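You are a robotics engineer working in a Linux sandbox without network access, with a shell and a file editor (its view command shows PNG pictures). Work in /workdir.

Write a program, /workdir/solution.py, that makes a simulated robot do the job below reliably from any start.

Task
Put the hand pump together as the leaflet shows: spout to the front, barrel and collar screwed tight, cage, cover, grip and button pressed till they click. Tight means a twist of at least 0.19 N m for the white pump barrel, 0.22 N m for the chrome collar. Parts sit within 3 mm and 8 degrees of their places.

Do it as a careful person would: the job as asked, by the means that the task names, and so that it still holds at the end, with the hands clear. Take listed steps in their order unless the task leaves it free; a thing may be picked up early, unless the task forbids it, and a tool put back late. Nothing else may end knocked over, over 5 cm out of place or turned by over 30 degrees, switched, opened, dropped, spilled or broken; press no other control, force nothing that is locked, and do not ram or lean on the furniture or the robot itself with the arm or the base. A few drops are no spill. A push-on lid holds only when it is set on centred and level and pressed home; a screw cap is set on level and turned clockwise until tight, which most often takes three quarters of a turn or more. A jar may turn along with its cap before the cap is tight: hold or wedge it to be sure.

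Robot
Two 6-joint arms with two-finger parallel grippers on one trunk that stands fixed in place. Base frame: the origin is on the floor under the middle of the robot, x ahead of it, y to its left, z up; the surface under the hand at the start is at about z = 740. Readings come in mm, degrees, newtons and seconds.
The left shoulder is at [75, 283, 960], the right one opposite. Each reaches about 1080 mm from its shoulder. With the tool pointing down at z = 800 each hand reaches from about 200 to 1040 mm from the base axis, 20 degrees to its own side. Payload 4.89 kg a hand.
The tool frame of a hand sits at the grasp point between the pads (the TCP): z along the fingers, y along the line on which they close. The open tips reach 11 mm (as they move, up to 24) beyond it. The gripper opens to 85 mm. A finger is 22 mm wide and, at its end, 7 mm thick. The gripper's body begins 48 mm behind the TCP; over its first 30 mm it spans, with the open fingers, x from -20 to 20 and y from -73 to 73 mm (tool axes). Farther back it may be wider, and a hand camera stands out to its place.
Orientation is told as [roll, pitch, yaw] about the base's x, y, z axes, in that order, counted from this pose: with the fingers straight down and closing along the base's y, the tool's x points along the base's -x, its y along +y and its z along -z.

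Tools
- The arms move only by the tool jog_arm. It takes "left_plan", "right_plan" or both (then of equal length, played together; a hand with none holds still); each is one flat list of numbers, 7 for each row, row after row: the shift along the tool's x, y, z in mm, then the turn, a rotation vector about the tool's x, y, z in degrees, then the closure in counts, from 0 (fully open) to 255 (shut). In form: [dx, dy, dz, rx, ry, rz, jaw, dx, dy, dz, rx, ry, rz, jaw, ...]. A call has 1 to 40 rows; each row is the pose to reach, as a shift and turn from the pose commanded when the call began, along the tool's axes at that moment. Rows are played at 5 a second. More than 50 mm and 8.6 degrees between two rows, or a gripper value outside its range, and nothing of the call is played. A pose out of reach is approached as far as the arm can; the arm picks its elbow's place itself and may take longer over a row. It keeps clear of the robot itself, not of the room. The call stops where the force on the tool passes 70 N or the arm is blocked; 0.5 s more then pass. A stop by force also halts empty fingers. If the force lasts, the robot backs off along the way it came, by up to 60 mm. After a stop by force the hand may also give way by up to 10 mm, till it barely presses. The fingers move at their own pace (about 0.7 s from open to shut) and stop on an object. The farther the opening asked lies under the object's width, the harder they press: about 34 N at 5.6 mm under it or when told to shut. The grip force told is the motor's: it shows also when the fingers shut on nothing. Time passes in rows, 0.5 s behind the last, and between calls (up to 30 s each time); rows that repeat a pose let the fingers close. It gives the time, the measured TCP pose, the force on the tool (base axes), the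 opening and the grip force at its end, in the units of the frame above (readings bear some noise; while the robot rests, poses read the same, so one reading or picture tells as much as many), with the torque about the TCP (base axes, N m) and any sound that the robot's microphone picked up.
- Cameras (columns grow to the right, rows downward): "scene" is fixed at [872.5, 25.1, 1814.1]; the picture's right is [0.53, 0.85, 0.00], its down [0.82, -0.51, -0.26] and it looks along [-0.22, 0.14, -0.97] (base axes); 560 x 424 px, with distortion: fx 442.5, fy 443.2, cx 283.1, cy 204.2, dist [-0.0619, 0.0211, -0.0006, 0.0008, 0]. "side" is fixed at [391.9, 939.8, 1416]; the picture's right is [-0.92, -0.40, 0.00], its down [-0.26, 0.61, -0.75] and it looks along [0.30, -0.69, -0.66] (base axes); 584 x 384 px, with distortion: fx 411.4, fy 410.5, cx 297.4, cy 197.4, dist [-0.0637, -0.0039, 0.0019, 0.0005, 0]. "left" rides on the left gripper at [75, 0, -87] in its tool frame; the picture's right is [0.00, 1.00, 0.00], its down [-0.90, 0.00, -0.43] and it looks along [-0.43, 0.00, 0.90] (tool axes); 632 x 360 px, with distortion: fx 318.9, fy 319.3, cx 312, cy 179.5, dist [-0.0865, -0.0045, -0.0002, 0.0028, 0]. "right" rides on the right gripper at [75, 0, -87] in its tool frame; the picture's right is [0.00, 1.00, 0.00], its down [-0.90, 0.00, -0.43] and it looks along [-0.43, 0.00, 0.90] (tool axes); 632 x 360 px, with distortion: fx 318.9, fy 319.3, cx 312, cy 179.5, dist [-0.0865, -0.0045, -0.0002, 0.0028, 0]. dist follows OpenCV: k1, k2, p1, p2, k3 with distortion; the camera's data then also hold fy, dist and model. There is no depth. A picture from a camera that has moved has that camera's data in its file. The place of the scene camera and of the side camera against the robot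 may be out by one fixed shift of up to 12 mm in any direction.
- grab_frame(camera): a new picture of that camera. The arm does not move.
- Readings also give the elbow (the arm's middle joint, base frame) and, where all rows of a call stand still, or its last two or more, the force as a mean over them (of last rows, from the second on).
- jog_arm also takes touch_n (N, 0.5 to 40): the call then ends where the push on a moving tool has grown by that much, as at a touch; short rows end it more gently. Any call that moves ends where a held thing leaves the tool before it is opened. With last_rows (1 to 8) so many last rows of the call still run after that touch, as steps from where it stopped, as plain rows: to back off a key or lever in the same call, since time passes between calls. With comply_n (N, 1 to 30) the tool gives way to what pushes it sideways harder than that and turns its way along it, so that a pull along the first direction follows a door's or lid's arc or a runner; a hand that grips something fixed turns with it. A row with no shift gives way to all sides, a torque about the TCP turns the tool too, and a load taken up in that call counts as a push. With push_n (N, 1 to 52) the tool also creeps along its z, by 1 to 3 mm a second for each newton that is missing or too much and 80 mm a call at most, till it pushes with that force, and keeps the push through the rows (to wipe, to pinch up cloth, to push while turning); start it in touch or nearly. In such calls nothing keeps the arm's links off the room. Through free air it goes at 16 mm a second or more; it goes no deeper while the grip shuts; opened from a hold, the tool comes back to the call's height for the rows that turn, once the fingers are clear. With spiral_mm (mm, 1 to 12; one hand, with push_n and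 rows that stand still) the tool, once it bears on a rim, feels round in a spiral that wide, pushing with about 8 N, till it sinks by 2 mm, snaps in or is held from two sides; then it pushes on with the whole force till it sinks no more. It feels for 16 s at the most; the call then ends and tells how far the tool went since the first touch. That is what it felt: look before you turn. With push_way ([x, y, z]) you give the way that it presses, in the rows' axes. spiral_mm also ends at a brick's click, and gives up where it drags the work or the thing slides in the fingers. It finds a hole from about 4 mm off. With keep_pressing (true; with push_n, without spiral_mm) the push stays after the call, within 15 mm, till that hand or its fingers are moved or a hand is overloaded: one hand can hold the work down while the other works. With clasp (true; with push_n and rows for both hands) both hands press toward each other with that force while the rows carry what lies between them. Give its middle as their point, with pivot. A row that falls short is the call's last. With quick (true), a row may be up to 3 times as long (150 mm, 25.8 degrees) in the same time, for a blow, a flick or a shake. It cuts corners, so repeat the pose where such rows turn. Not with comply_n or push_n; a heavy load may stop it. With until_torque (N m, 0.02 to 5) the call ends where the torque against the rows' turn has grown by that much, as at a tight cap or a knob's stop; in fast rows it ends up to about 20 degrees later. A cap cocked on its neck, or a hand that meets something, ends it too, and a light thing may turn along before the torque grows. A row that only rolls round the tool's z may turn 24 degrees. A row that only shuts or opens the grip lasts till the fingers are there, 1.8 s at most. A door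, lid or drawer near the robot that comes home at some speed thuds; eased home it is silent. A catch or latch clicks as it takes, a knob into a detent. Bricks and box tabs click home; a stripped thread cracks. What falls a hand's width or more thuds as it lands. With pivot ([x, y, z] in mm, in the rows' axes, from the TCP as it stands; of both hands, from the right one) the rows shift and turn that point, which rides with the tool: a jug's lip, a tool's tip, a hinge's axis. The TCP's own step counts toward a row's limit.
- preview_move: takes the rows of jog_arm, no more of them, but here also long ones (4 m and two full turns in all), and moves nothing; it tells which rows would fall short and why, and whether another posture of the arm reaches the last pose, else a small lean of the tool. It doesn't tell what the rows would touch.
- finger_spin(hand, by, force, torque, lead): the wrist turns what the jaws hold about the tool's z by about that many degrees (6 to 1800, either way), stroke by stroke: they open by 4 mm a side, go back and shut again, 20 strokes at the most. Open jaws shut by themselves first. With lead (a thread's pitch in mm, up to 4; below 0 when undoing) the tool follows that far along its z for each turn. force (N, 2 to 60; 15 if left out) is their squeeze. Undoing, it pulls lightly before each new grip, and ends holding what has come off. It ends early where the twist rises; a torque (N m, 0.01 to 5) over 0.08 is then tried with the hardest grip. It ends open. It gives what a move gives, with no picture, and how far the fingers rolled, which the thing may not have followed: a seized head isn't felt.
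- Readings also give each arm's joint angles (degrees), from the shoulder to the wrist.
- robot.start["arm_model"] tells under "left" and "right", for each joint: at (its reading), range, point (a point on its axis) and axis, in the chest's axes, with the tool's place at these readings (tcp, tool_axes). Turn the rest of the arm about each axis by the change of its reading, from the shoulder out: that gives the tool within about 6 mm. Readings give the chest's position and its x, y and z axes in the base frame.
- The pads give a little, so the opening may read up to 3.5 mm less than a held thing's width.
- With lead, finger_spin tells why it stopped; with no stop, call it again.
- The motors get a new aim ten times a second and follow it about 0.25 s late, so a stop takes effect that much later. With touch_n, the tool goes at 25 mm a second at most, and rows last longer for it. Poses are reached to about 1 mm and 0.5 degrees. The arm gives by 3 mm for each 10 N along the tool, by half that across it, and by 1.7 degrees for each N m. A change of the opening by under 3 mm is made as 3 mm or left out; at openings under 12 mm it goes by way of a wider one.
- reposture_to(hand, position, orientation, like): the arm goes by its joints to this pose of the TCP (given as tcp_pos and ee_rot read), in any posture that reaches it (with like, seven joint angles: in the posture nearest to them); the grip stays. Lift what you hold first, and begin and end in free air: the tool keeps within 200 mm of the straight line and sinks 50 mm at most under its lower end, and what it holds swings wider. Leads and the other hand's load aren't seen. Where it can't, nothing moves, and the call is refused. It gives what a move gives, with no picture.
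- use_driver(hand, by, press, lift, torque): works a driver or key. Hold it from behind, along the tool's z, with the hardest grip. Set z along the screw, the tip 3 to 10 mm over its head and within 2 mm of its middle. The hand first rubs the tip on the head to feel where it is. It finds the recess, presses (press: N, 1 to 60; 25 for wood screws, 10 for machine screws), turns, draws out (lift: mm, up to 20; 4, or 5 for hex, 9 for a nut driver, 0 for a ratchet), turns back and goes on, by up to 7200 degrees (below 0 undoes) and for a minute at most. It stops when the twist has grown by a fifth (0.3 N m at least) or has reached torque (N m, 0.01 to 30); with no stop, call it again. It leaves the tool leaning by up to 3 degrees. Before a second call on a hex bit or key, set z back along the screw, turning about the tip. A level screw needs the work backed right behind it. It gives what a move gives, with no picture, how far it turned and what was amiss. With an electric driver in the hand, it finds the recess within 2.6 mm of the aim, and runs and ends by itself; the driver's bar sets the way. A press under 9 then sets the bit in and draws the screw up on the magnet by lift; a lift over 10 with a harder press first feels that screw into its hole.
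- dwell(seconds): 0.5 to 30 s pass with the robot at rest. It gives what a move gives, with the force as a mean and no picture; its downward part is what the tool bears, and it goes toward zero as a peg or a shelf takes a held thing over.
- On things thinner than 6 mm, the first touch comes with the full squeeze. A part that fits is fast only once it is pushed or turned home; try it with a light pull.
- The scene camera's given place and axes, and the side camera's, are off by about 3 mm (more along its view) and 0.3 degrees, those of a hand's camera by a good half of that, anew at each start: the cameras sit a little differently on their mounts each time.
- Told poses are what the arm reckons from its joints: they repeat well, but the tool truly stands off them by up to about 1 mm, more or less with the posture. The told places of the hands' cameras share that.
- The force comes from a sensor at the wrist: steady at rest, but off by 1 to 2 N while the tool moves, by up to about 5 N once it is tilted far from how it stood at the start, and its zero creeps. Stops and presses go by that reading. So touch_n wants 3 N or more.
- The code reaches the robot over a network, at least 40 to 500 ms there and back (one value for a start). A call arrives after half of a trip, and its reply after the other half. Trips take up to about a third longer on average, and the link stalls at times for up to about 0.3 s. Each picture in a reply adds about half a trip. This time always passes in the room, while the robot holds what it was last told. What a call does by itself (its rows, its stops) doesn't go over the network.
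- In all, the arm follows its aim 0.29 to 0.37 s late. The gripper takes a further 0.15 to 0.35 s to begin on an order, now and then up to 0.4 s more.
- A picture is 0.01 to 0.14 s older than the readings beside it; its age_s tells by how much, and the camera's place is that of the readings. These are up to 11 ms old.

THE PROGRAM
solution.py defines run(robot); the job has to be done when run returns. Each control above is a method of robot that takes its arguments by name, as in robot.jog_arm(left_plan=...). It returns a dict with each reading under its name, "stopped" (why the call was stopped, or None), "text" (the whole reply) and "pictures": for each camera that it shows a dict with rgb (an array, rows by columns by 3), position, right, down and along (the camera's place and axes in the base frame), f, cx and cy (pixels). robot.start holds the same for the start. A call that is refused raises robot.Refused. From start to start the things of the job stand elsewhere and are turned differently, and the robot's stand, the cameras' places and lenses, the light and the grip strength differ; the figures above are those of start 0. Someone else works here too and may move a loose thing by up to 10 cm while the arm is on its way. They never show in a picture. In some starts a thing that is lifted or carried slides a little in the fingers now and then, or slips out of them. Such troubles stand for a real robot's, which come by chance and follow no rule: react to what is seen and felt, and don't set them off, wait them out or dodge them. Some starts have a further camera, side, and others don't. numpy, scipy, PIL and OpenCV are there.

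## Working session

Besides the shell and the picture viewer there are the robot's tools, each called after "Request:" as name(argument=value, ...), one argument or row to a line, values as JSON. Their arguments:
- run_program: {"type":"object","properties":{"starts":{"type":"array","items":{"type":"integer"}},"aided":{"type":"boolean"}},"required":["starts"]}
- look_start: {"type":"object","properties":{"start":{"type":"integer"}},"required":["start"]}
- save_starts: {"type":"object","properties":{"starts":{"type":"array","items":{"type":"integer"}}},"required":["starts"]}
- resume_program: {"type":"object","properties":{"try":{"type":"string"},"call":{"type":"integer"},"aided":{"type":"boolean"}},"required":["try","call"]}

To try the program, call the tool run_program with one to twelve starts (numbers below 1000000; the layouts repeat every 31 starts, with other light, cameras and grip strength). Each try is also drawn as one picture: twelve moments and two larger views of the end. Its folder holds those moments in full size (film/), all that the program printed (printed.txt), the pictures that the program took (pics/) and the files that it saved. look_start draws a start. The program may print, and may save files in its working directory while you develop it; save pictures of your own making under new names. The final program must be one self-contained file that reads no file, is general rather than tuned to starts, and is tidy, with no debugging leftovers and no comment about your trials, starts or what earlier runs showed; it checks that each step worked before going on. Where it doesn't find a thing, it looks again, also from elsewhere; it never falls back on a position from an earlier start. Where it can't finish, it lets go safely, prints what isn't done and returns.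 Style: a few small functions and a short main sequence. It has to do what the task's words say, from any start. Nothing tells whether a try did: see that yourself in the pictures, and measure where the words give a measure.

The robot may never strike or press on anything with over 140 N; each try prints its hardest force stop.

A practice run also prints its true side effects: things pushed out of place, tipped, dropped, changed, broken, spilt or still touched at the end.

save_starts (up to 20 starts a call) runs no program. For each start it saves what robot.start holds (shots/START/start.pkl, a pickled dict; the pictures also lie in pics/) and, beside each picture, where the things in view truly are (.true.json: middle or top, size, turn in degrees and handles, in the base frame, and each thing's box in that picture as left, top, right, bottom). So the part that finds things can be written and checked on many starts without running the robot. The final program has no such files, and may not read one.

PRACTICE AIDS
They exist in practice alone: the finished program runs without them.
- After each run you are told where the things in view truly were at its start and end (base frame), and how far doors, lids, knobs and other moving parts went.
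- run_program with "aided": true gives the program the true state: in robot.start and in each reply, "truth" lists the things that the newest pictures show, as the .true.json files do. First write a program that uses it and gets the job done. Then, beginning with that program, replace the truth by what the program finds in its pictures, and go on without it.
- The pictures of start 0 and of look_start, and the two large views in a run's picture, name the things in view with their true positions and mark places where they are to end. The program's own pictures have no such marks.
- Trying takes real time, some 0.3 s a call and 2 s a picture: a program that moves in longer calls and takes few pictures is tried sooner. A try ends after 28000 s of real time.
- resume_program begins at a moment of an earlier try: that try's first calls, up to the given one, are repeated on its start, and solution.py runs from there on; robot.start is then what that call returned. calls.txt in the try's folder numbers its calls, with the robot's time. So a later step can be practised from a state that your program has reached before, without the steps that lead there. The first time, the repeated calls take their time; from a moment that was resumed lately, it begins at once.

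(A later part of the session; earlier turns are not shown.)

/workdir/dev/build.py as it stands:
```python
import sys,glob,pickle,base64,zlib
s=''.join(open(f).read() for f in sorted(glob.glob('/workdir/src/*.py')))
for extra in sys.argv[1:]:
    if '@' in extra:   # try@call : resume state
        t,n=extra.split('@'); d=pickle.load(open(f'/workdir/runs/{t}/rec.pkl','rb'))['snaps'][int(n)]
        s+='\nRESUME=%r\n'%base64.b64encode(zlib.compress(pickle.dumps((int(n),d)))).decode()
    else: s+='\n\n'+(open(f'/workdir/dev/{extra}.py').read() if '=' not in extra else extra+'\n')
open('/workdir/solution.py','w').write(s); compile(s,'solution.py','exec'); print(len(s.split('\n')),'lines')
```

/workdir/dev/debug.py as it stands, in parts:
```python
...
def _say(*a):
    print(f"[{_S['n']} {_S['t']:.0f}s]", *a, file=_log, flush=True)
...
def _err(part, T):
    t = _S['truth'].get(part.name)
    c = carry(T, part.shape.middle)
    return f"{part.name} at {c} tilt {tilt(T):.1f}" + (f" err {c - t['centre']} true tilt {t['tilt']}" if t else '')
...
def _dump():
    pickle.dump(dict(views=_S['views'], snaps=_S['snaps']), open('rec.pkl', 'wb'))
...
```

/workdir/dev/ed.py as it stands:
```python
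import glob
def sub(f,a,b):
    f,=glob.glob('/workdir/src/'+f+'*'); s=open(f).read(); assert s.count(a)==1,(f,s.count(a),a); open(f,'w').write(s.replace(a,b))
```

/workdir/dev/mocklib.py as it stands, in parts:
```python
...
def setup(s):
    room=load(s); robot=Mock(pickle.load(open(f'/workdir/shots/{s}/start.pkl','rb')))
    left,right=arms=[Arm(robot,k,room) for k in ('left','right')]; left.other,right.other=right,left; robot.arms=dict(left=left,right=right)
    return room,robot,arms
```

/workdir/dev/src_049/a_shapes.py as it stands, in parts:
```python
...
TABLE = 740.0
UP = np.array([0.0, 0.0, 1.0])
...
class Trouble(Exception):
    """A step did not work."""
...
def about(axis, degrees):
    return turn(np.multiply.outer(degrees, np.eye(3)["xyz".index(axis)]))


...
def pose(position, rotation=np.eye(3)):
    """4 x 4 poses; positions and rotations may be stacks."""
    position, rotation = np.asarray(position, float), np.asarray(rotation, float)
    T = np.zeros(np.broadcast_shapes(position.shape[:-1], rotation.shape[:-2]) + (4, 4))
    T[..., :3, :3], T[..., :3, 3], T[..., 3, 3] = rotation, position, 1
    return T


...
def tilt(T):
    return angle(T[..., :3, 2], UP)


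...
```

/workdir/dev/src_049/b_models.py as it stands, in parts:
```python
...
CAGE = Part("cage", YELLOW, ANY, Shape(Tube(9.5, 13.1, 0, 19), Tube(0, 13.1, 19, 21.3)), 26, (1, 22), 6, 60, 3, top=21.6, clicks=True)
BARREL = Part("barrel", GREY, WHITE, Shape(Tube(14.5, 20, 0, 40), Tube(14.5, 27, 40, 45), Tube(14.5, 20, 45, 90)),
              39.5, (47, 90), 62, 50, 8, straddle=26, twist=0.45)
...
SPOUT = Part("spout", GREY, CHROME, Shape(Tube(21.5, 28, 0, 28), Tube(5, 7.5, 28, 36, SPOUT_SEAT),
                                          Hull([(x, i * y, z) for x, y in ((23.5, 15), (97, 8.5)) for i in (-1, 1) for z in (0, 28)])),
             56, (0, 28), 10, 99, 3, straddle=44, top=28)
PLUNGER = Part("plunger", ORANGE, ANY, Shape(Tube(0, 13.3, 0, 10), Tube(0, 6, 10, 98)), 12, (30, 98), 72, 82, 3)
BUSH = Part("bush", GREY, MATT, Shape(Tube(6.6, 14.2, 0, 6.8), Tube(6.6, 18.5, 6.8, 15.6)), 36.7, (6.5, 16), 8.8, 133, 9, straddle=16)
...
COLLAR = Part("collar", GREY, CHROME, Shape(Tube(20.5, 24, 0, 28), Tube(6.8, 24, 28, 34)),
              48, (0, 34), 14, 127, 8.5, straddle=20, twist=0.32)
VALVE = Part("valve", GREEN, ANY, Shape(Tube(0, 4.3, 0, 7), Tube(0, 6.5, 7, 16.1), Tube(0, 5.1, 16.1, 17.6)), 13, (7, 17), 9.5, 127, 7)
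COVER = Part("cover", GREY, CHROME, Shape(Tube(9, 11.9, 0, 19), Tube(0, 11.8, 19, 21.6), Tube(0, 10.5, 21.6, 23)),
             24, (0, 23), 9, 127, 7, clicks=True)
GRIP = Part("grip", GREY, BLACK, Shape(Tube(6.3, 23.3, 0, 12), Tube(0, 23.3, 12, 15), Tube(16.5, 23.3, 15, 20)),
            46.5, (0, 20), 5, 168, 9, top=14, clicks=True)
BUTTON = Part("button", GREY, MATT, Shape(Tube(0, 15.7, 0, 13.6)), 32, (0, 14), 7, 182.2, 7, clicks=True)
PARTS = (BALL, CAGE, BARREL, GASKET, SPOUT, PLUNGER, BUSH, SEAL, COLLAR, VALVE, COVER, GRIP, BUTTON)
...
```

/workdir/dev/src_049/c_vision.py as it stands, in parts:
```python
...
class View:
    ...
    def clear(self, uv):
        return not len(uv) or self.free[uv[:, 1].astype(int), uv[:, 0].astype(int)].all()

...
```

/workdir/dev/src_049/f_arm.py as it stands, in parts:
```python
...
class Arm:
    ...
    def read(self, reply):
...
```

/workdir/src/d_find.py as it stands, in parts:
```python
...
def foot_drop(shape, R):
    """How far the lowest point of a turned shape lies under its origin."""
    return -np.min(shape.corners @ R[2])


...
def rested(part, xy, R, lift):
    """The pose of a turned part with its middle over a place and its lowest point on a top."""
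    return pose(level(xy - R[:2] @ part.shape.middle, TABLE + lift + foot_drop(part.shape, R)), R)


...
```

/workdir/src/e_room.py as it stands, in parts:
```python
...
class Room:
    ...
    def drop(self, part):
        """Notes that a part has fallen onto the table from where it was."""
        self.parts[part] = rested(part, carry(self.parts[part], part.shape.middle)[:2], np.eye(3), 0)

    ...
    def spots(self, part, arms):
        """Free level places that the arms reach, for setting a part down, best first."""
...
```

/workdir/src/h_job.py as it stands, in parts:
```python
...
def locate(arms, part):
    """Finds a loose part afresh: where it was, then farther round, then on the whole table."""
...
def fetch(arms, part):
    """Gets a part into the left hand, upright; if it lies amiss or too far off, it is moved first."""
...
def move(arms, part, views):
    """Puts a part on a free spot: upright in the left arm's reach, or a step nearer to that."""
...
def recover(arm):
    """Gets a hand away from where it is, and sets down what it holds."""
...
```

```bash
cd /workdir; cat runs/049_start2022/printed.txt; grep -v jog_arm runs/049_start2022/calls.txt | awk '{printf "%s:%s ", $1, substr($4,1,4)}' | fold -w 200; echo; ls runs/049_start2022/pics | grep png | tail -50 | tr '\n' ' '; cat dev/mocklib.py
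```

```text
The barrel is tight at 0.57 N m.
The collar is tight at 0.34 N m.
The pump is put together.
3:grab 5:grab 7:grab 9:grab 12:grab 14:grab 16:grab 18:grab 20:grab 22:grab 24:grab 26:grab 28:grab 30:grab 32:grab 34:grab 37:grab 39:grab 41:grab 43:grab 45:grab 47:grab 50:grab 53:grab 55:grab 57:g
rab 65:grab 71:grab 73:grab 76:grab 78:grab 85:grab 95:grab 97:grab 100:grab 102:grab 109:grab 122:grab 124:grab 127:grab 129:grab 136:grab 139:fing 148:fing 158:grab 160:grab 163:grab 165:grab 172:gr
ab 191:grab 193:grab 196:grab 198:grab 205:grab 216:grab 218:grab 220:grab 222:grab 230:grab 236:grab 238:grab 241:grab 243:grab 250:grab 261:grab 263:grab 266:grab 269:grab 276:grab 287:grab 289:grab
 291:grab 293:grab 301:grab 313:grab 315:grab 318:grab 320:grab 327:grab 330:fing 338:grab 340:grab 342:grab 350:grab 352:grab 354:grab 357:fing 367:grab 369:grab 371:grab 373:grab 375:grab 377:grab 3
79:grab 386:grab 392:grab 394:grab 397:grab 399:grab 406:grab 416:grab 418:grab 421:grab 423:grab 430:grab 451:grab 453:grab 456:grab 458:grab 465:grab 481:grab 483:grab 486:grab 488:grab 495:grab 
291_left.png 303_right.png 305_right.png 308_right.png 311_left.png 319_left.png 330_left.png 333_left.png 335_left.png 337_left.png 345_left.png 358_left.png 360_left.png 363_left.png 365_left.png 372_left.png 385_left.png 387_left.png 389_left.png 397_left.png 399_left.png 402_left.png 415_left.png 417_left.png 420_left.png 422_left.png 424_left.png 426_left.png 428_left.png 435_left.png 441_left.png 443_left.png 447_left.png 449_left.png 456_left.png 466_left.png 468_left.png 471_left.png 474_left.png 481_left.png 502_left.png 504_left.png 508_left.png 510_left.png 517_left.png 533_left.png 535_left.png 539_left.png 541_left.png 548_left.png import sys,glob,pickle,time,traceback; sys.path[:0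]=['/workdir/dev']
exec(''.join(open(f).read() for f in sorted(glob.glob('/workdir/src/[a-y]_*.py'))))
np.set_printoptions(precision=1,suppress=True,linewidth=170)
class Mock:
    class Refused(Exception): pass
    def __init__(s,start):
        s.start=start; s.t=0; s.T={}; s.w={'left':85.3,'right':85.3}; s.hold={'left':0,'right':0}
        for k in s.w: s.T[k]=pose(start[k+'_tcp_pos'],Rotation.from_euler('xyz',start[k+'_ee_rot'],degrees=True).as_matrix()@DOWN)
    def reply(s,stopped=None):
        r=dict(stopped=stopped,text='',t=s.t)
        for k in s.w:
            r[k+'_tcp_pos']=s.T[k][:3,3]; r[k+'_ee_rot']=Rotation.from_matrix(s.T[k][:3,:3]@DOWN).as_euler('xyz',degrees=True); r[k+'_grip_width']=max(s.w[k],s.hold[k]); r[k+'_contact_force']=[0,0,0]; r[k+'_ft_torque']=[0,0,0]; r[k+'_grasp_force']=20*(s.hold[k]>0)
        return r
    def jog_arm(s,left_plan=None,right_plan=None,**kw):
        k='left' if left_plan else 'right'; rows=np.reshape(left_plan or right_plan,(-1,7)); d=np.diff(np.vstack([np.zeros(7),rows]),axis=0)
        assert len(rows)<=40 and norm(d[:,:3]).max()<=50 and norm(d[:,3:6]).max()<=8.6,(rows,)
        P=s.T[k]@pose(rows[:,:3],turn(rows[:,3:6])); a=s.arms[k]
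        if a.reach(P).min()<-3 or abs(a.spin(P)).max()>174: print('   UNREACH',k,a.reach(P).min(),abs(a.spin(P)).max())
        s.T[k]=P[-1]; s.w[k]=85.3-.335*rows[-1,6]; s.t+=.2*len(rows)+.8
        if s.w[k]>s.hold[k]: s.hold[k]=0
        return s.reply()
    def finger_spin(s,hand,**kw):
        s.t+=80; s.w[hand]=s.hold[hand]+8; s.hold[hand]=0; return s.reply('rose to the torque')
def load(s):
    d=pickle.load(open(f'/workdir/dev/rooms/full{s}.pkl','rb')); room=Room()
    room.base,room.leaflet,room.table,room.tops=d['base'],d['leaflet'],d['table'],d['tops']
    room.fixtures=[(Shape(*[Tube(*b) if isinstance(b,tuple) else Hull(b) for b in bs]),U) for bs,U in d['fixtures']]
    for p in PARTS:
        t=d['truth'][p.name]; U=d['parts'].get(p.name,np.eye(4)); tl=t['tilt']*(p is not BALL)
        az=np.degrees(np.arctan2(U[1,2],U[0,2]))
        R=about('z',np.degrees(np.arctan2(U[1,0],U[0,0]))) if tl<3 else about('z',az)@about('y',float(tl))
        room.parts[p]=rested2(room,p,pose(np.array(t['centre'])-R@p.shape.middle,R))
    return room
def rested2(room,p,T):
    low=T[2,3]-foot_drop(p.shape,T[:3,:3]); gap=(low-TABLE+4)%8-4
    if abs(gap)<1.6 or low<TABLE: T=shifted(T,-gap*UP)
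    return T
def locate(arms,part):
    room=arms[0].room; look_at(arms,part,70); return []
Arm.look=lambda s:None
def vantage(arm,point,part,views=(),back=70,_v=vantage):
    class V: pass
    vs=[]
    if views: v=V(); v.frame=arm.tool@CAMERA; vs=[v]
    return _v(arm,point,part,vs,back)
check_hold=lambda arm:None
_pick=pick; LOGS=[]
def pick(arm,part,grasp,there,views):
    T=arm.room.parts[part]; arm.travel(backed(T@grasp,HOVER),opening_for(part)); arm.robot.hold[arm.side]=0
    g=arm.grip
    def grip(o): arm.robot.hold[arm.side]=part.width-4*(part is SEAL); g(o)
    arm.grip=grip
    try: _pick(arm,part,grasp,there,[])
    finally: del arm.grip
    LOGS.append(f"{arm.side[0]}{180-tilt(T@grasp):.0f}/{180-tilt(grasp):.0f}")
_sd=set_down
def set_down(arm,place):
    part=arm.load[0]; _sd(arm,place); arm.room.parts[part]=place
def push_home(arm,part,_p=push_home):
    arm.clicked=True; _p(arm,part); arm.room.parts[part]=arm.room.home(part)
sight_spout=lambda arms:0
def setup(s):
    room=load(s); robot=Mock(pickle.load(open(f'/workdir/shots/{s}/start.pkl','rb')))
    left,right=arms=[Arm(robot,k,room) for k in ('left','right')]; left.other,right.other=right,left; robot.arms=dict(left=left,right=right)
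    return room,robot,arms
```

```bash
cd /workdir; python3 - <<'E'
from PIL import Image, ImageDraw
ns=[385,387,389,397,399,402,415,417,420,435,456,481]
W=Image.new('RGB',(632*3,360*4))
for i,n in enumerate(ns):
    im=Image.open(f'runs/049_start2022/pics/{n}_left.png').convert('RGB'); ImageDraw.Draw(im).text((5,5),str(n),fill=(255,255,0))
    W.paste(im,(632*(i%3),360*(i//3)))
W.save('/tmp/s.png')
E
```

```text
(no output)
```

View /tmp/s.png

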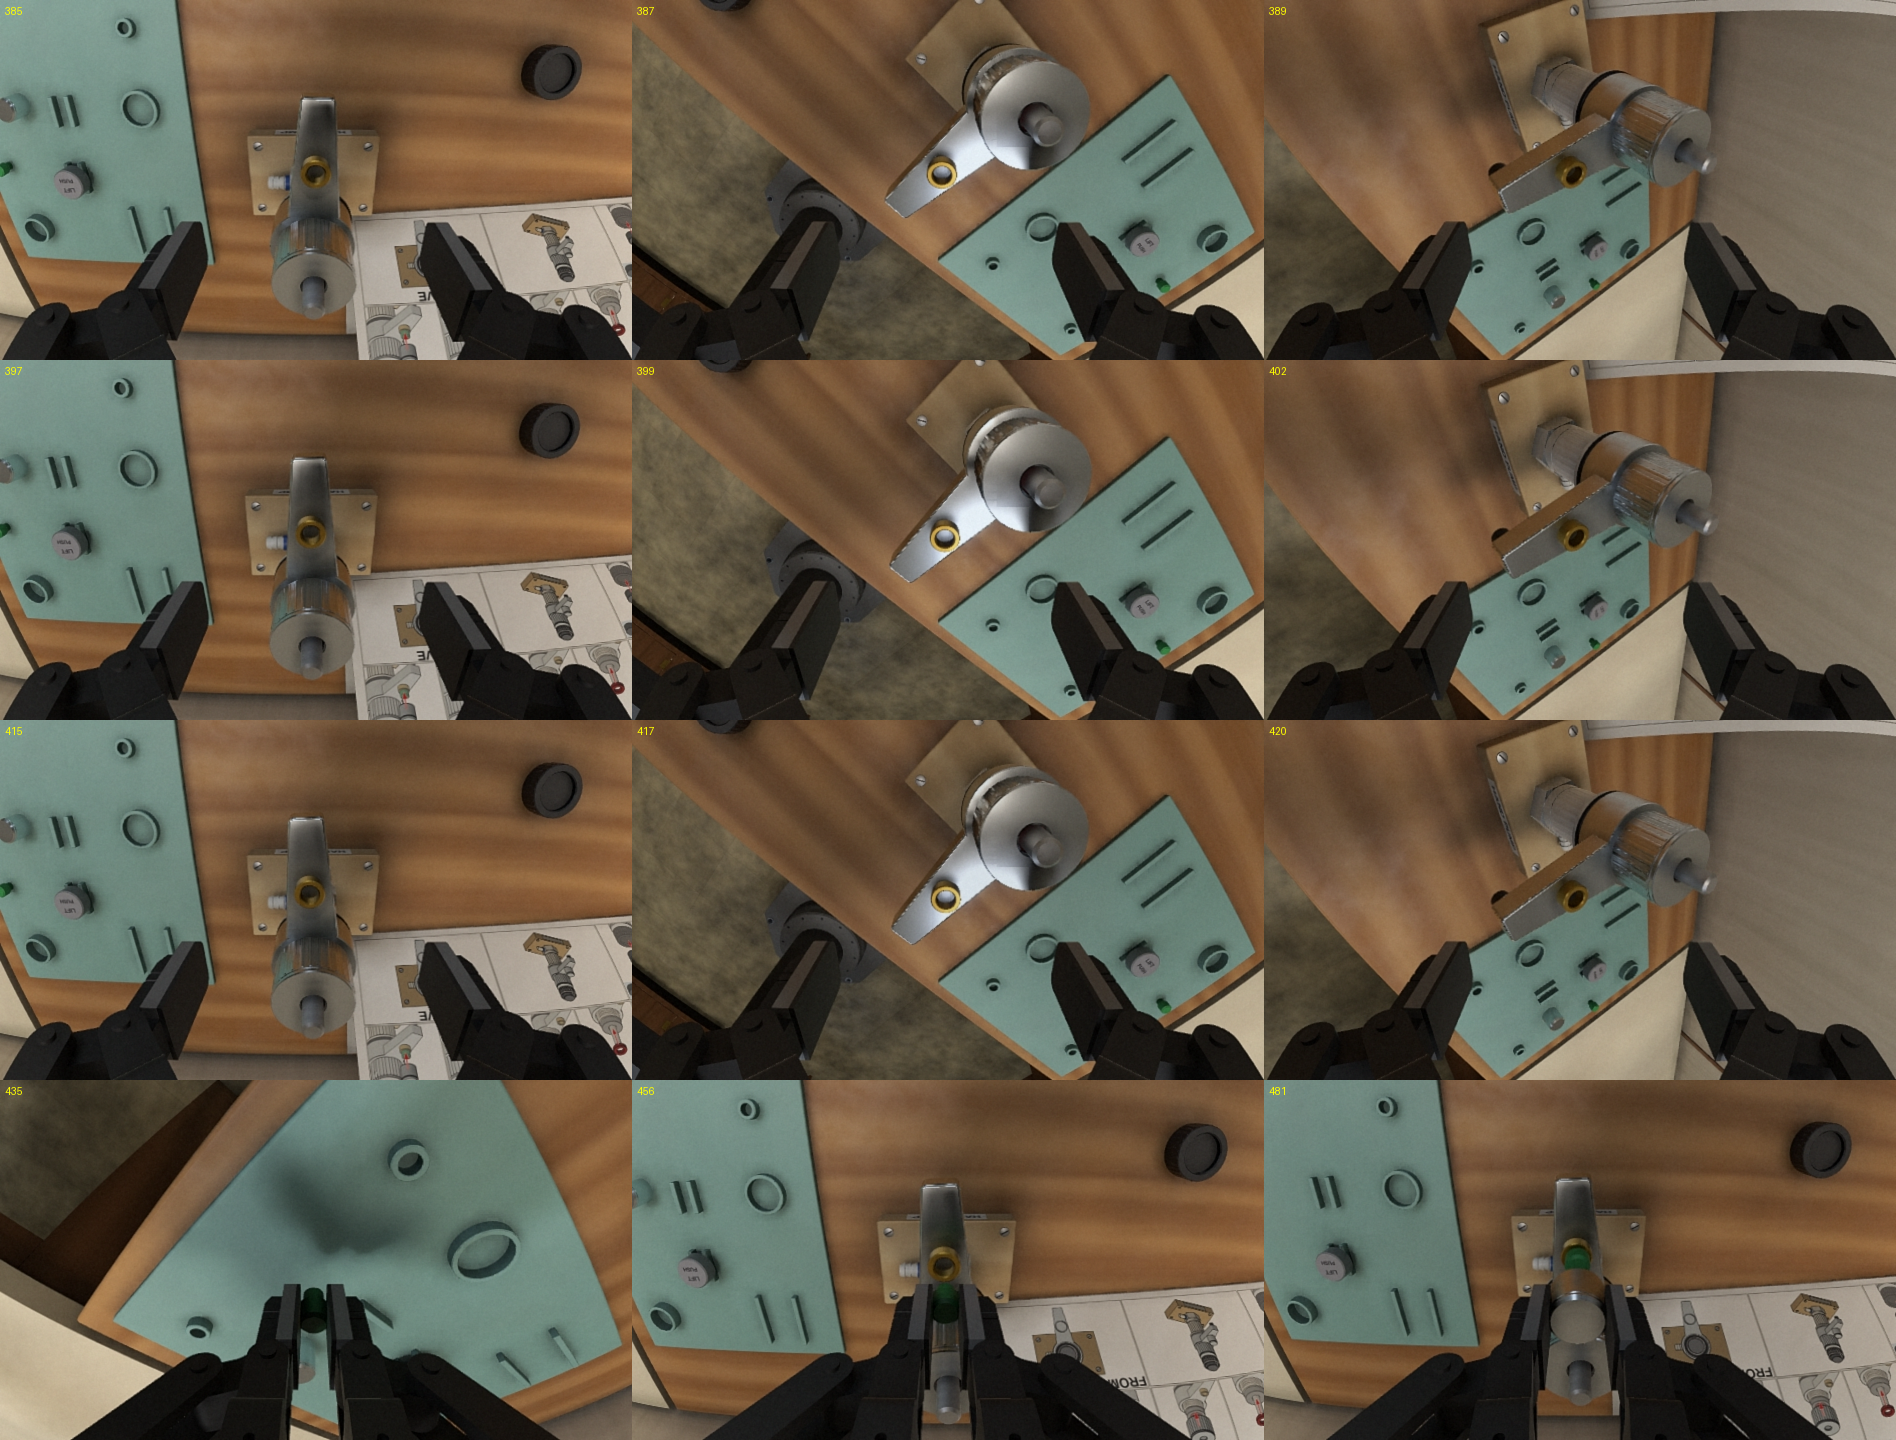

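```bash
cd /workdir; python3 - <<'E'
import sys; sys.path.insert(0,'dev')
from ed import sub
sub('e_','180.5 * (part is SPOUT)','180.3 * (part is SPOUT)')
E
cat > dev/flip_mock.py <<'E'
exec(open('/workdir/dev/mocklib.py').read())
names=sys.argv[1].split(',')
for s in map(int,sys.argv[2:]):
    out=[]
    for p in PARTS:
        if p.name not in names: continue
        room,robot,arms=setup(s); LOGS.clear(); t0=time.time()
        spot=room.spots(p,[arms[0]])[0]
        room.parts[p]=rested(p,spot[:2],about('x',180.0),spot[2]-TABLE)
        try: fetch(arms,p)
        except Trouble as e: LOGS.append(f'!!{e}')
        out.append(p.name+':'+','.join(LOGS)+' cpu%.0f'%(time.time()-t0))
    print(s,*out,sep='\n   ',flush=True)
E
cd dev; (python3 flip_mock.py cage,barrel,spout,bush,collar,valve,cover,grip,button 2 &  python3 flip_mock.py cage,barrel,spout,bush,collar,valve,cover,grip,button 7; wait)
```

```text
7
   cage:r45/135,l37/52,l0/0 cpu18
   barrel:r45/135,l46/52,l0/0 cpu10
   spout:r45/135,l37/52,l0/0 cpu10
   bush:r38/142,l45/45,l0/0 cpu10
   collar:r38/142,l37/52,l0/0 cpu13
   valve:r45/135,l45/45,l0/0 cpu9
   cover:r45/135,l37/52,l0/0 cpu17
   grip:r38/142,l45/45,l0/0 cpu14
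   button:r38/142,l45/45,l0/0 cpu20
2
   cage:r45/135,l37/52,l0/0 cpu14
   barrel:r52/128,l46/52,l0/0 cpu10
   spout:l38/142,l37/52,l0/0 cpu9
   bush:l45/135,l45/45,l0/0 cpu11
   collar:l45/135,l37/52,l0/0 cpu14
   valve:r45/135,l45/45,l0/0 cpu9
   cover:r45/135,l37/52,l0/0 cpu14
   grip:l45/135,l0/90,l40/52,l0/0 cpu20
   button:r45/135,l37/52,l0/0 cpu23
```

```bash
cd /workdir; cat > dev/t_flip.py <<'E'
_rp = resting_places
def _rp_flipped(part, spots, upright, shoulder):
    yaws = np.arange(0, 360, 30.0) if upright else np.arange(-100, 101, 25.0) + 180
    toward = np.degrees(np.arctan2(*(shoulder - spots)[:, 1::-1].T))
    worth = -np.add.outer(0.03 * np.arange(len(spots)), abs(yaws - 180) / 300 * (not upright)).ravel()
    lying = {BARREL: 99.0, PLUNGER: 94.7}.get(part, 90.0)
    for R in [about('x', 180.0)] if upright else [about("y", lying), about("z", 180.0) @ about("y", -lying)]:
        turns = about("z", np.add.outer(toward, yaws)) @ R
        for fall in (0,) if upright else (0, 5):
            middle = spots[:, None] + UP * (foot_drop(part.shape, R) + R[2] @ part.shape.middle + fall)
            yield pose(middle - turns @ part.shape.middle, turns).reshape(-1, 4, 4), worth - fall / 20
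def _until(arms, part, want):
    for _ in range(5):
        views = locate(arms, part)
        _say('FLIP at', _err(part, arms[0].room.parts[part]))
        if abs(tilt(arms[0].room.parts[part]) - want) < 1: return
        move(arms, part, views)
    raise Trouble('not turned')
def _p3(arms, *a):
    for k in range(3):
        try: return _until(arms, *a)
        except Trouble as e:
            _say('FLIP trouble', e)
            for arm in arms:
                with contextlib.suppress(Trouble): recover(arm)
def install(arms, part):
    global resting_places
    room = arms[0].room
    rng = np.random.default_rng(int(abs(arms[0].robot.start['left_tcp_pos'][1]) * 10))
    pool = [GRIP, BUSH, COVER, COLLAR, CAGE, VALVE, BARREL, SPOUT]; w = np.array([3, 2, 2, 2, 2, 1.5, 1, 1])
    for part in [BUTTON] + [pool[i] for i in rng.choice(8, 3, False, w / w.sum())]:
        try:
            _say('FLIP ==== over', part.name)
            resting_places = _rp_flipped; _p3(arms, part, 180); resting_places = _rp
            room.drop(part); _say('FLIP ==== back', part.name)
            _p3(arms, part, 0)
        except Lost as e: _say('FLIP lost', e)
        resting_places = _rp; room.failed_grasps.clear(); _dump()
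    raise SystemExit
def make_room(arms): pass
E
python3 dev/build.py debug t_flip
```

```text
1885 lines
```

Request:
run_program(
  starts=[2017,1,3,7,12,18,22,24],
  aided=true,
)

```text
start 2017: the program ran to its end; ended at 1681 s after 663 calls; force stops 0; side effects: none; picture: runs/050_start2017/film.png
truly, at the start (base frame, mm): blue valve ball middle [618.0, 74.0, 748.0], turned -35.0 degrees; black gasket middle [951.0, -155.0, 746.0], turned -116.0 degrees; chrome spout middle [747.0, 398.0, 758.0], turned -102.0 degrees; green outlet valve middle [815.0, -274.0, 757.0], turned 136.0 degrees; orange plunger middle [924.0, 71.0, 789.0], turned 155.0 degrees; grey guide bush middle [866.0, 74.0, 748.0], turned -72.0 degrees; red rod seal middle [893.0, -40.0, 750.0], turned 83.0 degrees; yellow ball cage middle [671.0, -167.0, 759.0], turned -87.0 degrees; white pump barrel middle [656.0, 183.0, 785.0], turned -120.0 degrees; chrome valve cover middle [725.0, -213.0, 759.0], turned -163.0 degrees; chrome collar middle [802.0, -86.0, 765.0], turned -87.0 degrees; black ribbed grip middle [741.0, 229.0, 750.0], turned -179.0 degrees; grey grip button middle [811.0, -166.0, 763.0], turned -87.0 degrees; small draining board middle [776.0, -163.0, 750.0], turned -87.0 degrees
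truly, at the end (base frame, mm): blue valve ball middle [618.0, 74.0, 748.0], turned -35.0 degrees; black gasket middle [951.0, -155.0, 746.0], turned -116.0 degrees; chrome spout middle [747.0, 398.0, 758.0], turned -102.0 degrees; green outlet valve middle [698.0, 302.0, 749.0], turned 66.0 degrees; orange plunger middle [924.0, 71.0, 789.0], turned 155.0 degrees; grey guide bush middle [866.0, 74.0, 748.0], turned -72.0 degrees; red rod seal middle [893.0, -40.0, 750.0], turned 83.0 degrees; yellow ball cage middle [671.0, -167.0, 759.0], turned -87.0 degrees; white pump barrel middle [668.0, 153.0, 785.0], turned 172.0 degrees; chrome valve cover middle [725.0, -213.0, 759.0], turned -163.0 degrees; chrome collar middle [802.0, -86.0, 765.0], turned -87.0 degrees; black ribbed grip middle [733.0, 243.0, 750.0], turned -144.0 degrees; grey grip button middle [643.0, 7.0, 747.0], turned -50.0 degrees; hand pump leaflet middle [938.0, 336.0, 873.0], turned -91.0 degrees; white hose elbow middle [739.0, 600.0, 769.0], turned -90.0 degrees; green pressure sensor middle [804.0, 610.0, 762.0], turned -90.0 degrees

start 1: the program ran to its end; ended at 1184 s after 434 calls; force stops 0; side effects: none; picture: runs/050_start1/film.png
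truly, at the start (base frame, mm): blue valve ball middle [1018.0, -51.0, 748.0], turned 27.0 degrees; black gasket middle [941.0, 131.0, 742.0], turned 91.0 degrees; chrome spout middle [748.0, 523.0, 758.0], turned -47.0 degrees; green outlet valve middle [627.0, 122.0, 749.0], turned 43.0 degrees; orange plunger middle [973.0, -161.0, 797.0], turned 11.0 degrees; grey guide bush middle [706.0, 40.0, 756.0], turned -61.0 degrees; red rod seal middle [833.0, -195.0, 747.0], turned 96.0 degrees; yellow ball cage middle [754.0, -63.0, 759.0], turned -87.0 degrees; white pump barrel middle [686.0, 200.0, 785.0], turned -91.0 degrees; chrome valve cover middle [808.0, -113.0, 759.0], turned 91.0 degrees; chrome collar middle [884.0, 19.0, 765.0], turned -87.0 degrees; black ribbed grip middle [705.0, 325.0, 750.0], turned -136.0 degrees; grey grip button middle [894.0, -61.0, 763.0], turned -87.0 degrees
truly, at the end (base frame, mm): blue valve ball middle [1018.0, -51.0, 748.0], turned 27.0 degrees; black gasket middle [941.0, 131.0, 742.0], turned 91.0 degrees; chrome spout middle [748.0, 523.0, 758.0], turned -47.0 degrees; green outlet valve middle [627.0, 122.0, 749.0], turned 43.0 degrees; orange plunger middle [973.0, -161.0, 797.0], turned 11.0 degrees; grey guide bush middle [650.0, 63.0, 748.0], turned -38.0 degrees; red rod seal middle [833.0, -195.0, 747.0], turned 96.0 degrees; yellow ball cage middle [754.0, -64.0, 759.0], turned -88.0 degrees; white pump barrel middle [686.0, 200.0, 785.0], turned -91.0 degrees; chrome valve cover middle [648.0, -80.0, 751.0], turned 99.0 degrees; chrome collar middle [884.0, 19.0, 765.0], turned -87.0 degrees; black ribbed grip middle [729.0, 330.0, 750.0], turned 177.0 degrees; grey grip button middle [648.0, -8.0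, 747.0], turned -84.0 degrees; hand pump leaflet middle [949.0, 411.0, 873.0], turned -90.0 degrees; white hose elbow middle [739.0, 699.0, 769.0], turned -90.0 degrees; green pressure sensor middle [804.0, 710.0, 762.0], turned -90.0 degrees

start 3: the simulator could not run this start; take another

start 7: the program ran to its end; ended at 1318 s after 507 calls; force stops 0; side effects: none; picture: runs/050_start7/film.png
truly, at the start (base frame, mm): blue valve ball middle [832.0, -264.0, 756.0], turned 101.0 degrees; black gasket middle [890.0, 7.0, 742.0], turned -83.0 degrees; chrome spout middle [655.0, 388.0, 758.0], turned -77.0 degrees; green outlet valve middle [735.0, -252.0, 757.0], turned 148.0 degrees; orange plunger middle [911.0, -163.0, 789.0], turned 41.0 degrees; grey guide bush middle [605.0, -266.0, 756.0], turned 84.0 degrees; red rod seal middle [657.0, -6.0, 742.0], turned -42.0 degrees; yellow ball cage middle [600.0, -181.0, 759.0], turned -45.0 degrees; white pump barrel middle [668.0, 193.0, 785.0], turned -83.0 degrees; chrome valve cover middle [671.0, -211.0, 759.0], turned 37.0 degrees; chrome collar middle [738.0, -105.0, 765.0], turned 96.0 degrees; black ribbed grip middle [642.0, 294.0, 750.0], turned -134.0 degrees; grey grip button middle [749.0, -164.0, 763.0], turned -90.0 degrees; small draining board middle [714.0, -159.0, 750.0], turned -90.0 degrees; hand pump leaflet middle [878.0, 330.0, 873.0], turned -86.0 degrees
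truly, at the end (base frame, mm): blue valve ball middle [832.0, -264.0, 756.0], turned 101.0 degrees; black gasket middle [890.0, 7.0, 742.0], turned -83.0 degrees; chrome spout middle [766.0, 353.0, 757.0], turned -163.0 degrees; green outlet valve middle [735.0, -252.0, 757.0], turned 148.0 degrees; orange plunger middle [911.0, -163.0, 789.0], turned 41.0 degrees; grey guide bush middle [605.0, -266.0, 756.0], turned 84.0 degrees; red rod seal middle [657.0, -6.0, 742.0], turned -42.0 degrees; yellow ball cage middle [600.0, -181.0, 759.0], turned -45.0 degrees; white pump barrel middle [616.0, 155.0, 785.0], turned -12.0 degrees; chrome valve cover middle [671.0, -211.0, 759.0], turned 37.0 degrees; chrome collar middle [715.0, 337.0, 757.0], turned 103.0 degrees; black ribbed grip middle [642.0, 294.0, 750.0], turned -134.0 degrees; grey grip button middle [589.0, 8.0, 747.0], turned -64.0 degrees; hand pump leaflet middle [883.0, 330.0, 873.0], turned -86.0 degrees; small draining board middle [714.0, -159.0, 750.0], turned -90.0 degrees

start 12: the program ran to its end; ended at 1356 s after 488 calls; force stops 0; side effects: none; picture: runs/050_start12/film.png
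truly, at the start (base frame, mm): blue valve ball middle [682.0, -208.0, 756.0], turned -176.0 degrees; black gasket middle [886.0, -81.0, 754.0], turned -147.0 degrees; chrome spout middle [713.0, 417.0, 758.0], turned -38.0 degrees; green outlet valve middle [624.0, -73.0, 757.0], turned 65.0 degrees; orange plunger middle [997.0, -92.0, 789.0], turned -69.0 degrees; grey guide bush middle [877.0, 124.0, 748.0], turned -164.0 degrees; red rod seal middle [797.0, 38.0, 747.0], turned -73.0 degrees; yellow ball cage middle [664.0, -92.0, 759.0], turned -92.0 degrees; white pump barrel middle [665.0, 231.0, 785.0], turned -90.0 degrees; chrome valve cover middle [731.0, -174.0, 759.0], turned -92.0 degrees; chrome collar middle [801.0, -21.0, 765.0], turned -92.0 degrees; black ribbed grip middle [736.0, 286.0, 750.0], turned 88.0 degrees; grey grip button middle [804.0, -101.0, 763.0], turned -92.0 degrees; small draining board middle [769.0, -95.0, 750.0], turned -92.0 degrees; hand pump leaflet middle [938.0, 370.0, 873.0], turned -90.0 degrees
truly, at the end (base frame, mm): blue valve ball middle [682.0, -208.0, 756.0], turned -176.0 degrees; black gasket middle [886.0, -81.0, 754.0], turned -147.0 degrees; chrome spout middle [713.0, 417.0, 758.0], turned -38.0 degrees; green outlet valve middle [624.0, -73.0, 757.0], turned 65.0 degrees; orange plunger middle [997.0, -92.0, 789.0], turned -69.0 degrees; grey guide bush middle [659.0, 305.0, 748.0], turned 130.0 degrees; red rod seal middle [797.0, 38.0, 747.0], turned -73.0 degrees; yellow ball cage middle [664.0, -92.0, 759.0], turned -92.0 degrees; white pump barrel middle [661.0, 221.0, 785.0], turned -91.0 degrees; chrome valve cover middle [628.0, 78.0, 752.0], turned -49.0 degrees; chrome collar middle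 [801.0, -21.0, 765.0], turned -92.0 degrees; black ribbed grip middle [749.0, 288.0, 750.0], turned 119.0 degrees; grey grip button middle [765.0, 361.0, 747.0], turned 80.0 degrees; hand pump leaflet middle [938.0, 371.0, 873.0], turned -90.0 degrees; white hose elbow middle [739.0, 650.0, 769.0], turned -90.0 degrees; green pressure sensor middle [804.0, 660.0, 762.0], turned -90.0 degrees

start 18: the simulator could not run this start; take another

start 22: the program ran to its end; ended at 1713 s after 626 calls; force stops 0; side effects: none; picture: runs/050_start22/film.png
truly, at the start (base frame, mm): blue valve ball middle [932.0, -104.0, 756.0], turned 147.0 degrees; black gasket middle [652.0, 70.0, 742.0], turned -112.0 degrees; chrome spout middle [680.0, 402.0, 758.0], turned -102.0 degrees; green outlet valve middle [730.0, 22.0, 749.0], turned 141.0 degrees; orange plunger middle [991.0, 97.0, 789.0], turned 96.0 degrees; grey guide bush middle [848.0, -302.0, 748.0], turned -179.0 degrees; red rod seal middle [877.0, 58.0, 742.0], turned -100.0 degrees; yellow ball cage middle [673.0, -140.0, 759.0], turned -8.0 degrees; white pump barrel middle [673.0, 169.0, 785.0], turned -122.0 degrees; chrome valve cover middle [743.0, -232.0, 759.0], turned 165.0 degrees; chrome collar middle [824.0, -80.0, 765.0], turned -90.0 degrees; black ribbed grip middle [671.0, 310.0, 750.0], turned -71.0 degrees; grey grip button middle [829.0, -160.0, 763.0], turned -90.0 degrees
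truly, at the end (base frame, mm): blue valve ball middle [932.0, -104.0, 756.0], turned 147.0 degrees; black gasket middle [652.0, 70.0, 742.0], turned -112.0 degrees; chrome spout middle [680.0, 402.0, 758.0], turned -102.0 degrees; green outlet valve middle [730.0, 22.0, 749.0], turned 141.0 degrees; orange plunger middle [991.0, 97.0, 789.0], turned 96.0 degrees; grey guide bush middle [848.0, -302.0, 748.0], turned -179.0 degrees; red rod seal middle [877.0, 58.0, 742.0], turned -100.0 degrees; yellow ball cage middle [774.0, 322.0, 751.0], turned 39.0 degrees; white pump barrel middle [673.0, 169.0, 785.0], turned -122.0 degrees; chrome valve cover middle [743.0, -232.0, 759.0], turned 165.0 degrees; chrome collar middle [784.0, 200.0, 757.0], turned 5.0 degrees; black ribbed grip middle [664.0, 280.0, 750.0], turned -83.0 degrees; grey grip button middle [737.0, 261.0, 747.0], turned -94.0 degrees; hand pump leaflet middle [941.0, 338.0, 873.0], turned -90.0 degrees; small draining board middle [794.0, -155.0, 750.0], turned -90.0 degrees; white hose elbow middle [739.0, 599.0, 769.0], turned -90.0 degrees

start 24: the program ran to its end; ended at 1791 s after 670 calls; force stops 0; side effects: none; picture: runs/050_start24/film.png
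truly, at the start (base frame, mm): blue valve ball middle [910.0, -158.0, 756.0], turned -153.0 degrees; black gasket middle [886.0, 124.0, 742.0], turned -103.0 degrees; chrome spout middle [700.0, 573.0, 758.0], turned 25.0 degrees; green outlet valve middle [975.0, -14.0, 749.0], turned 80.0 degrees; orange plunger middle [999.0, -163.0, 789.0], turned 64.0 degrees; grey guide bush middle [700.0, 112.0, 748.0], turned -175.0 degrees; red rod seal middle [777.0, 256.0, 742.0], turned -75.0 degrees; yellow ball cage middle [661.0, -61.0, 759.0], turned -92.0 degrees; white pump barrel middle [686.0, 224.0, 785.0], turned -121.0 degrees; chrome valve cover middle [728.0, -121.0, 759.0], turned -30.0 degrees; chrome collar middle [799.0, 9.0, 765.0], turned -92.0 degrees; black ribbed grip middle [718.0, 452.0, 750.0], turned -122.0 degrees; grey grip button middle [788.0, -87.0, 761.0], turned 92.0 degrees; hand pump leaflet middle [938.0, 428.0, 873.0], turned -87.0 degrees; small draining board middle [766.0, -65.0, 750.0], turned -92.0 degrees
truly, at the end (base frame, mm): blue valve ball middle [909.0, -159.0, 756.0], turned -154.0 degrees; black gasket middle [886.0, 124.0, 742.0], turned -103.0 degrees; chrome spout middle [700.0, 573.0, 758.0], turned 25.0 degrees; green outlet valve middle [657.0, 400.0, 749.0], turned 165.0 degrees; orange plunger middle [999.0, -163.0, 789.0], turned 64.0 degrees; grey guide bush middle [700.0, 112.0, 748.0], turned -175.0 degrees; red rod seal middle [777.0, 256.0, 742.0], turned -75.0 degrees; yellow ball cage middle [660.0, -62.0, 759.0], turned -92.0 degrees; white pump barrel middle [686.0, 224.0, 785.0], turned -121.0 degrees; chrome valve cover middle [654.0, 330.0, 751.0], turned 4.0 degrees; chrome collar middle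 [798.0, 8.0, 765.0], turned -92.0 degrees; black ribbed grip middle [734.0, 422.0, 750.0], turned -142.0 degrees; grey grip button middle [725.0, 330.0, 747.0], turned 74.0 degrees; hand pump leaflet middle [938.0, 428.0, 873.0], turned -87.0 degrees; white hose elbow middle [739.0, 699.0, 769.0], turned -90.0 degrees; green pressure sensor middle [804.0, 710.0, 762.0], turned -90.0 degrees
```

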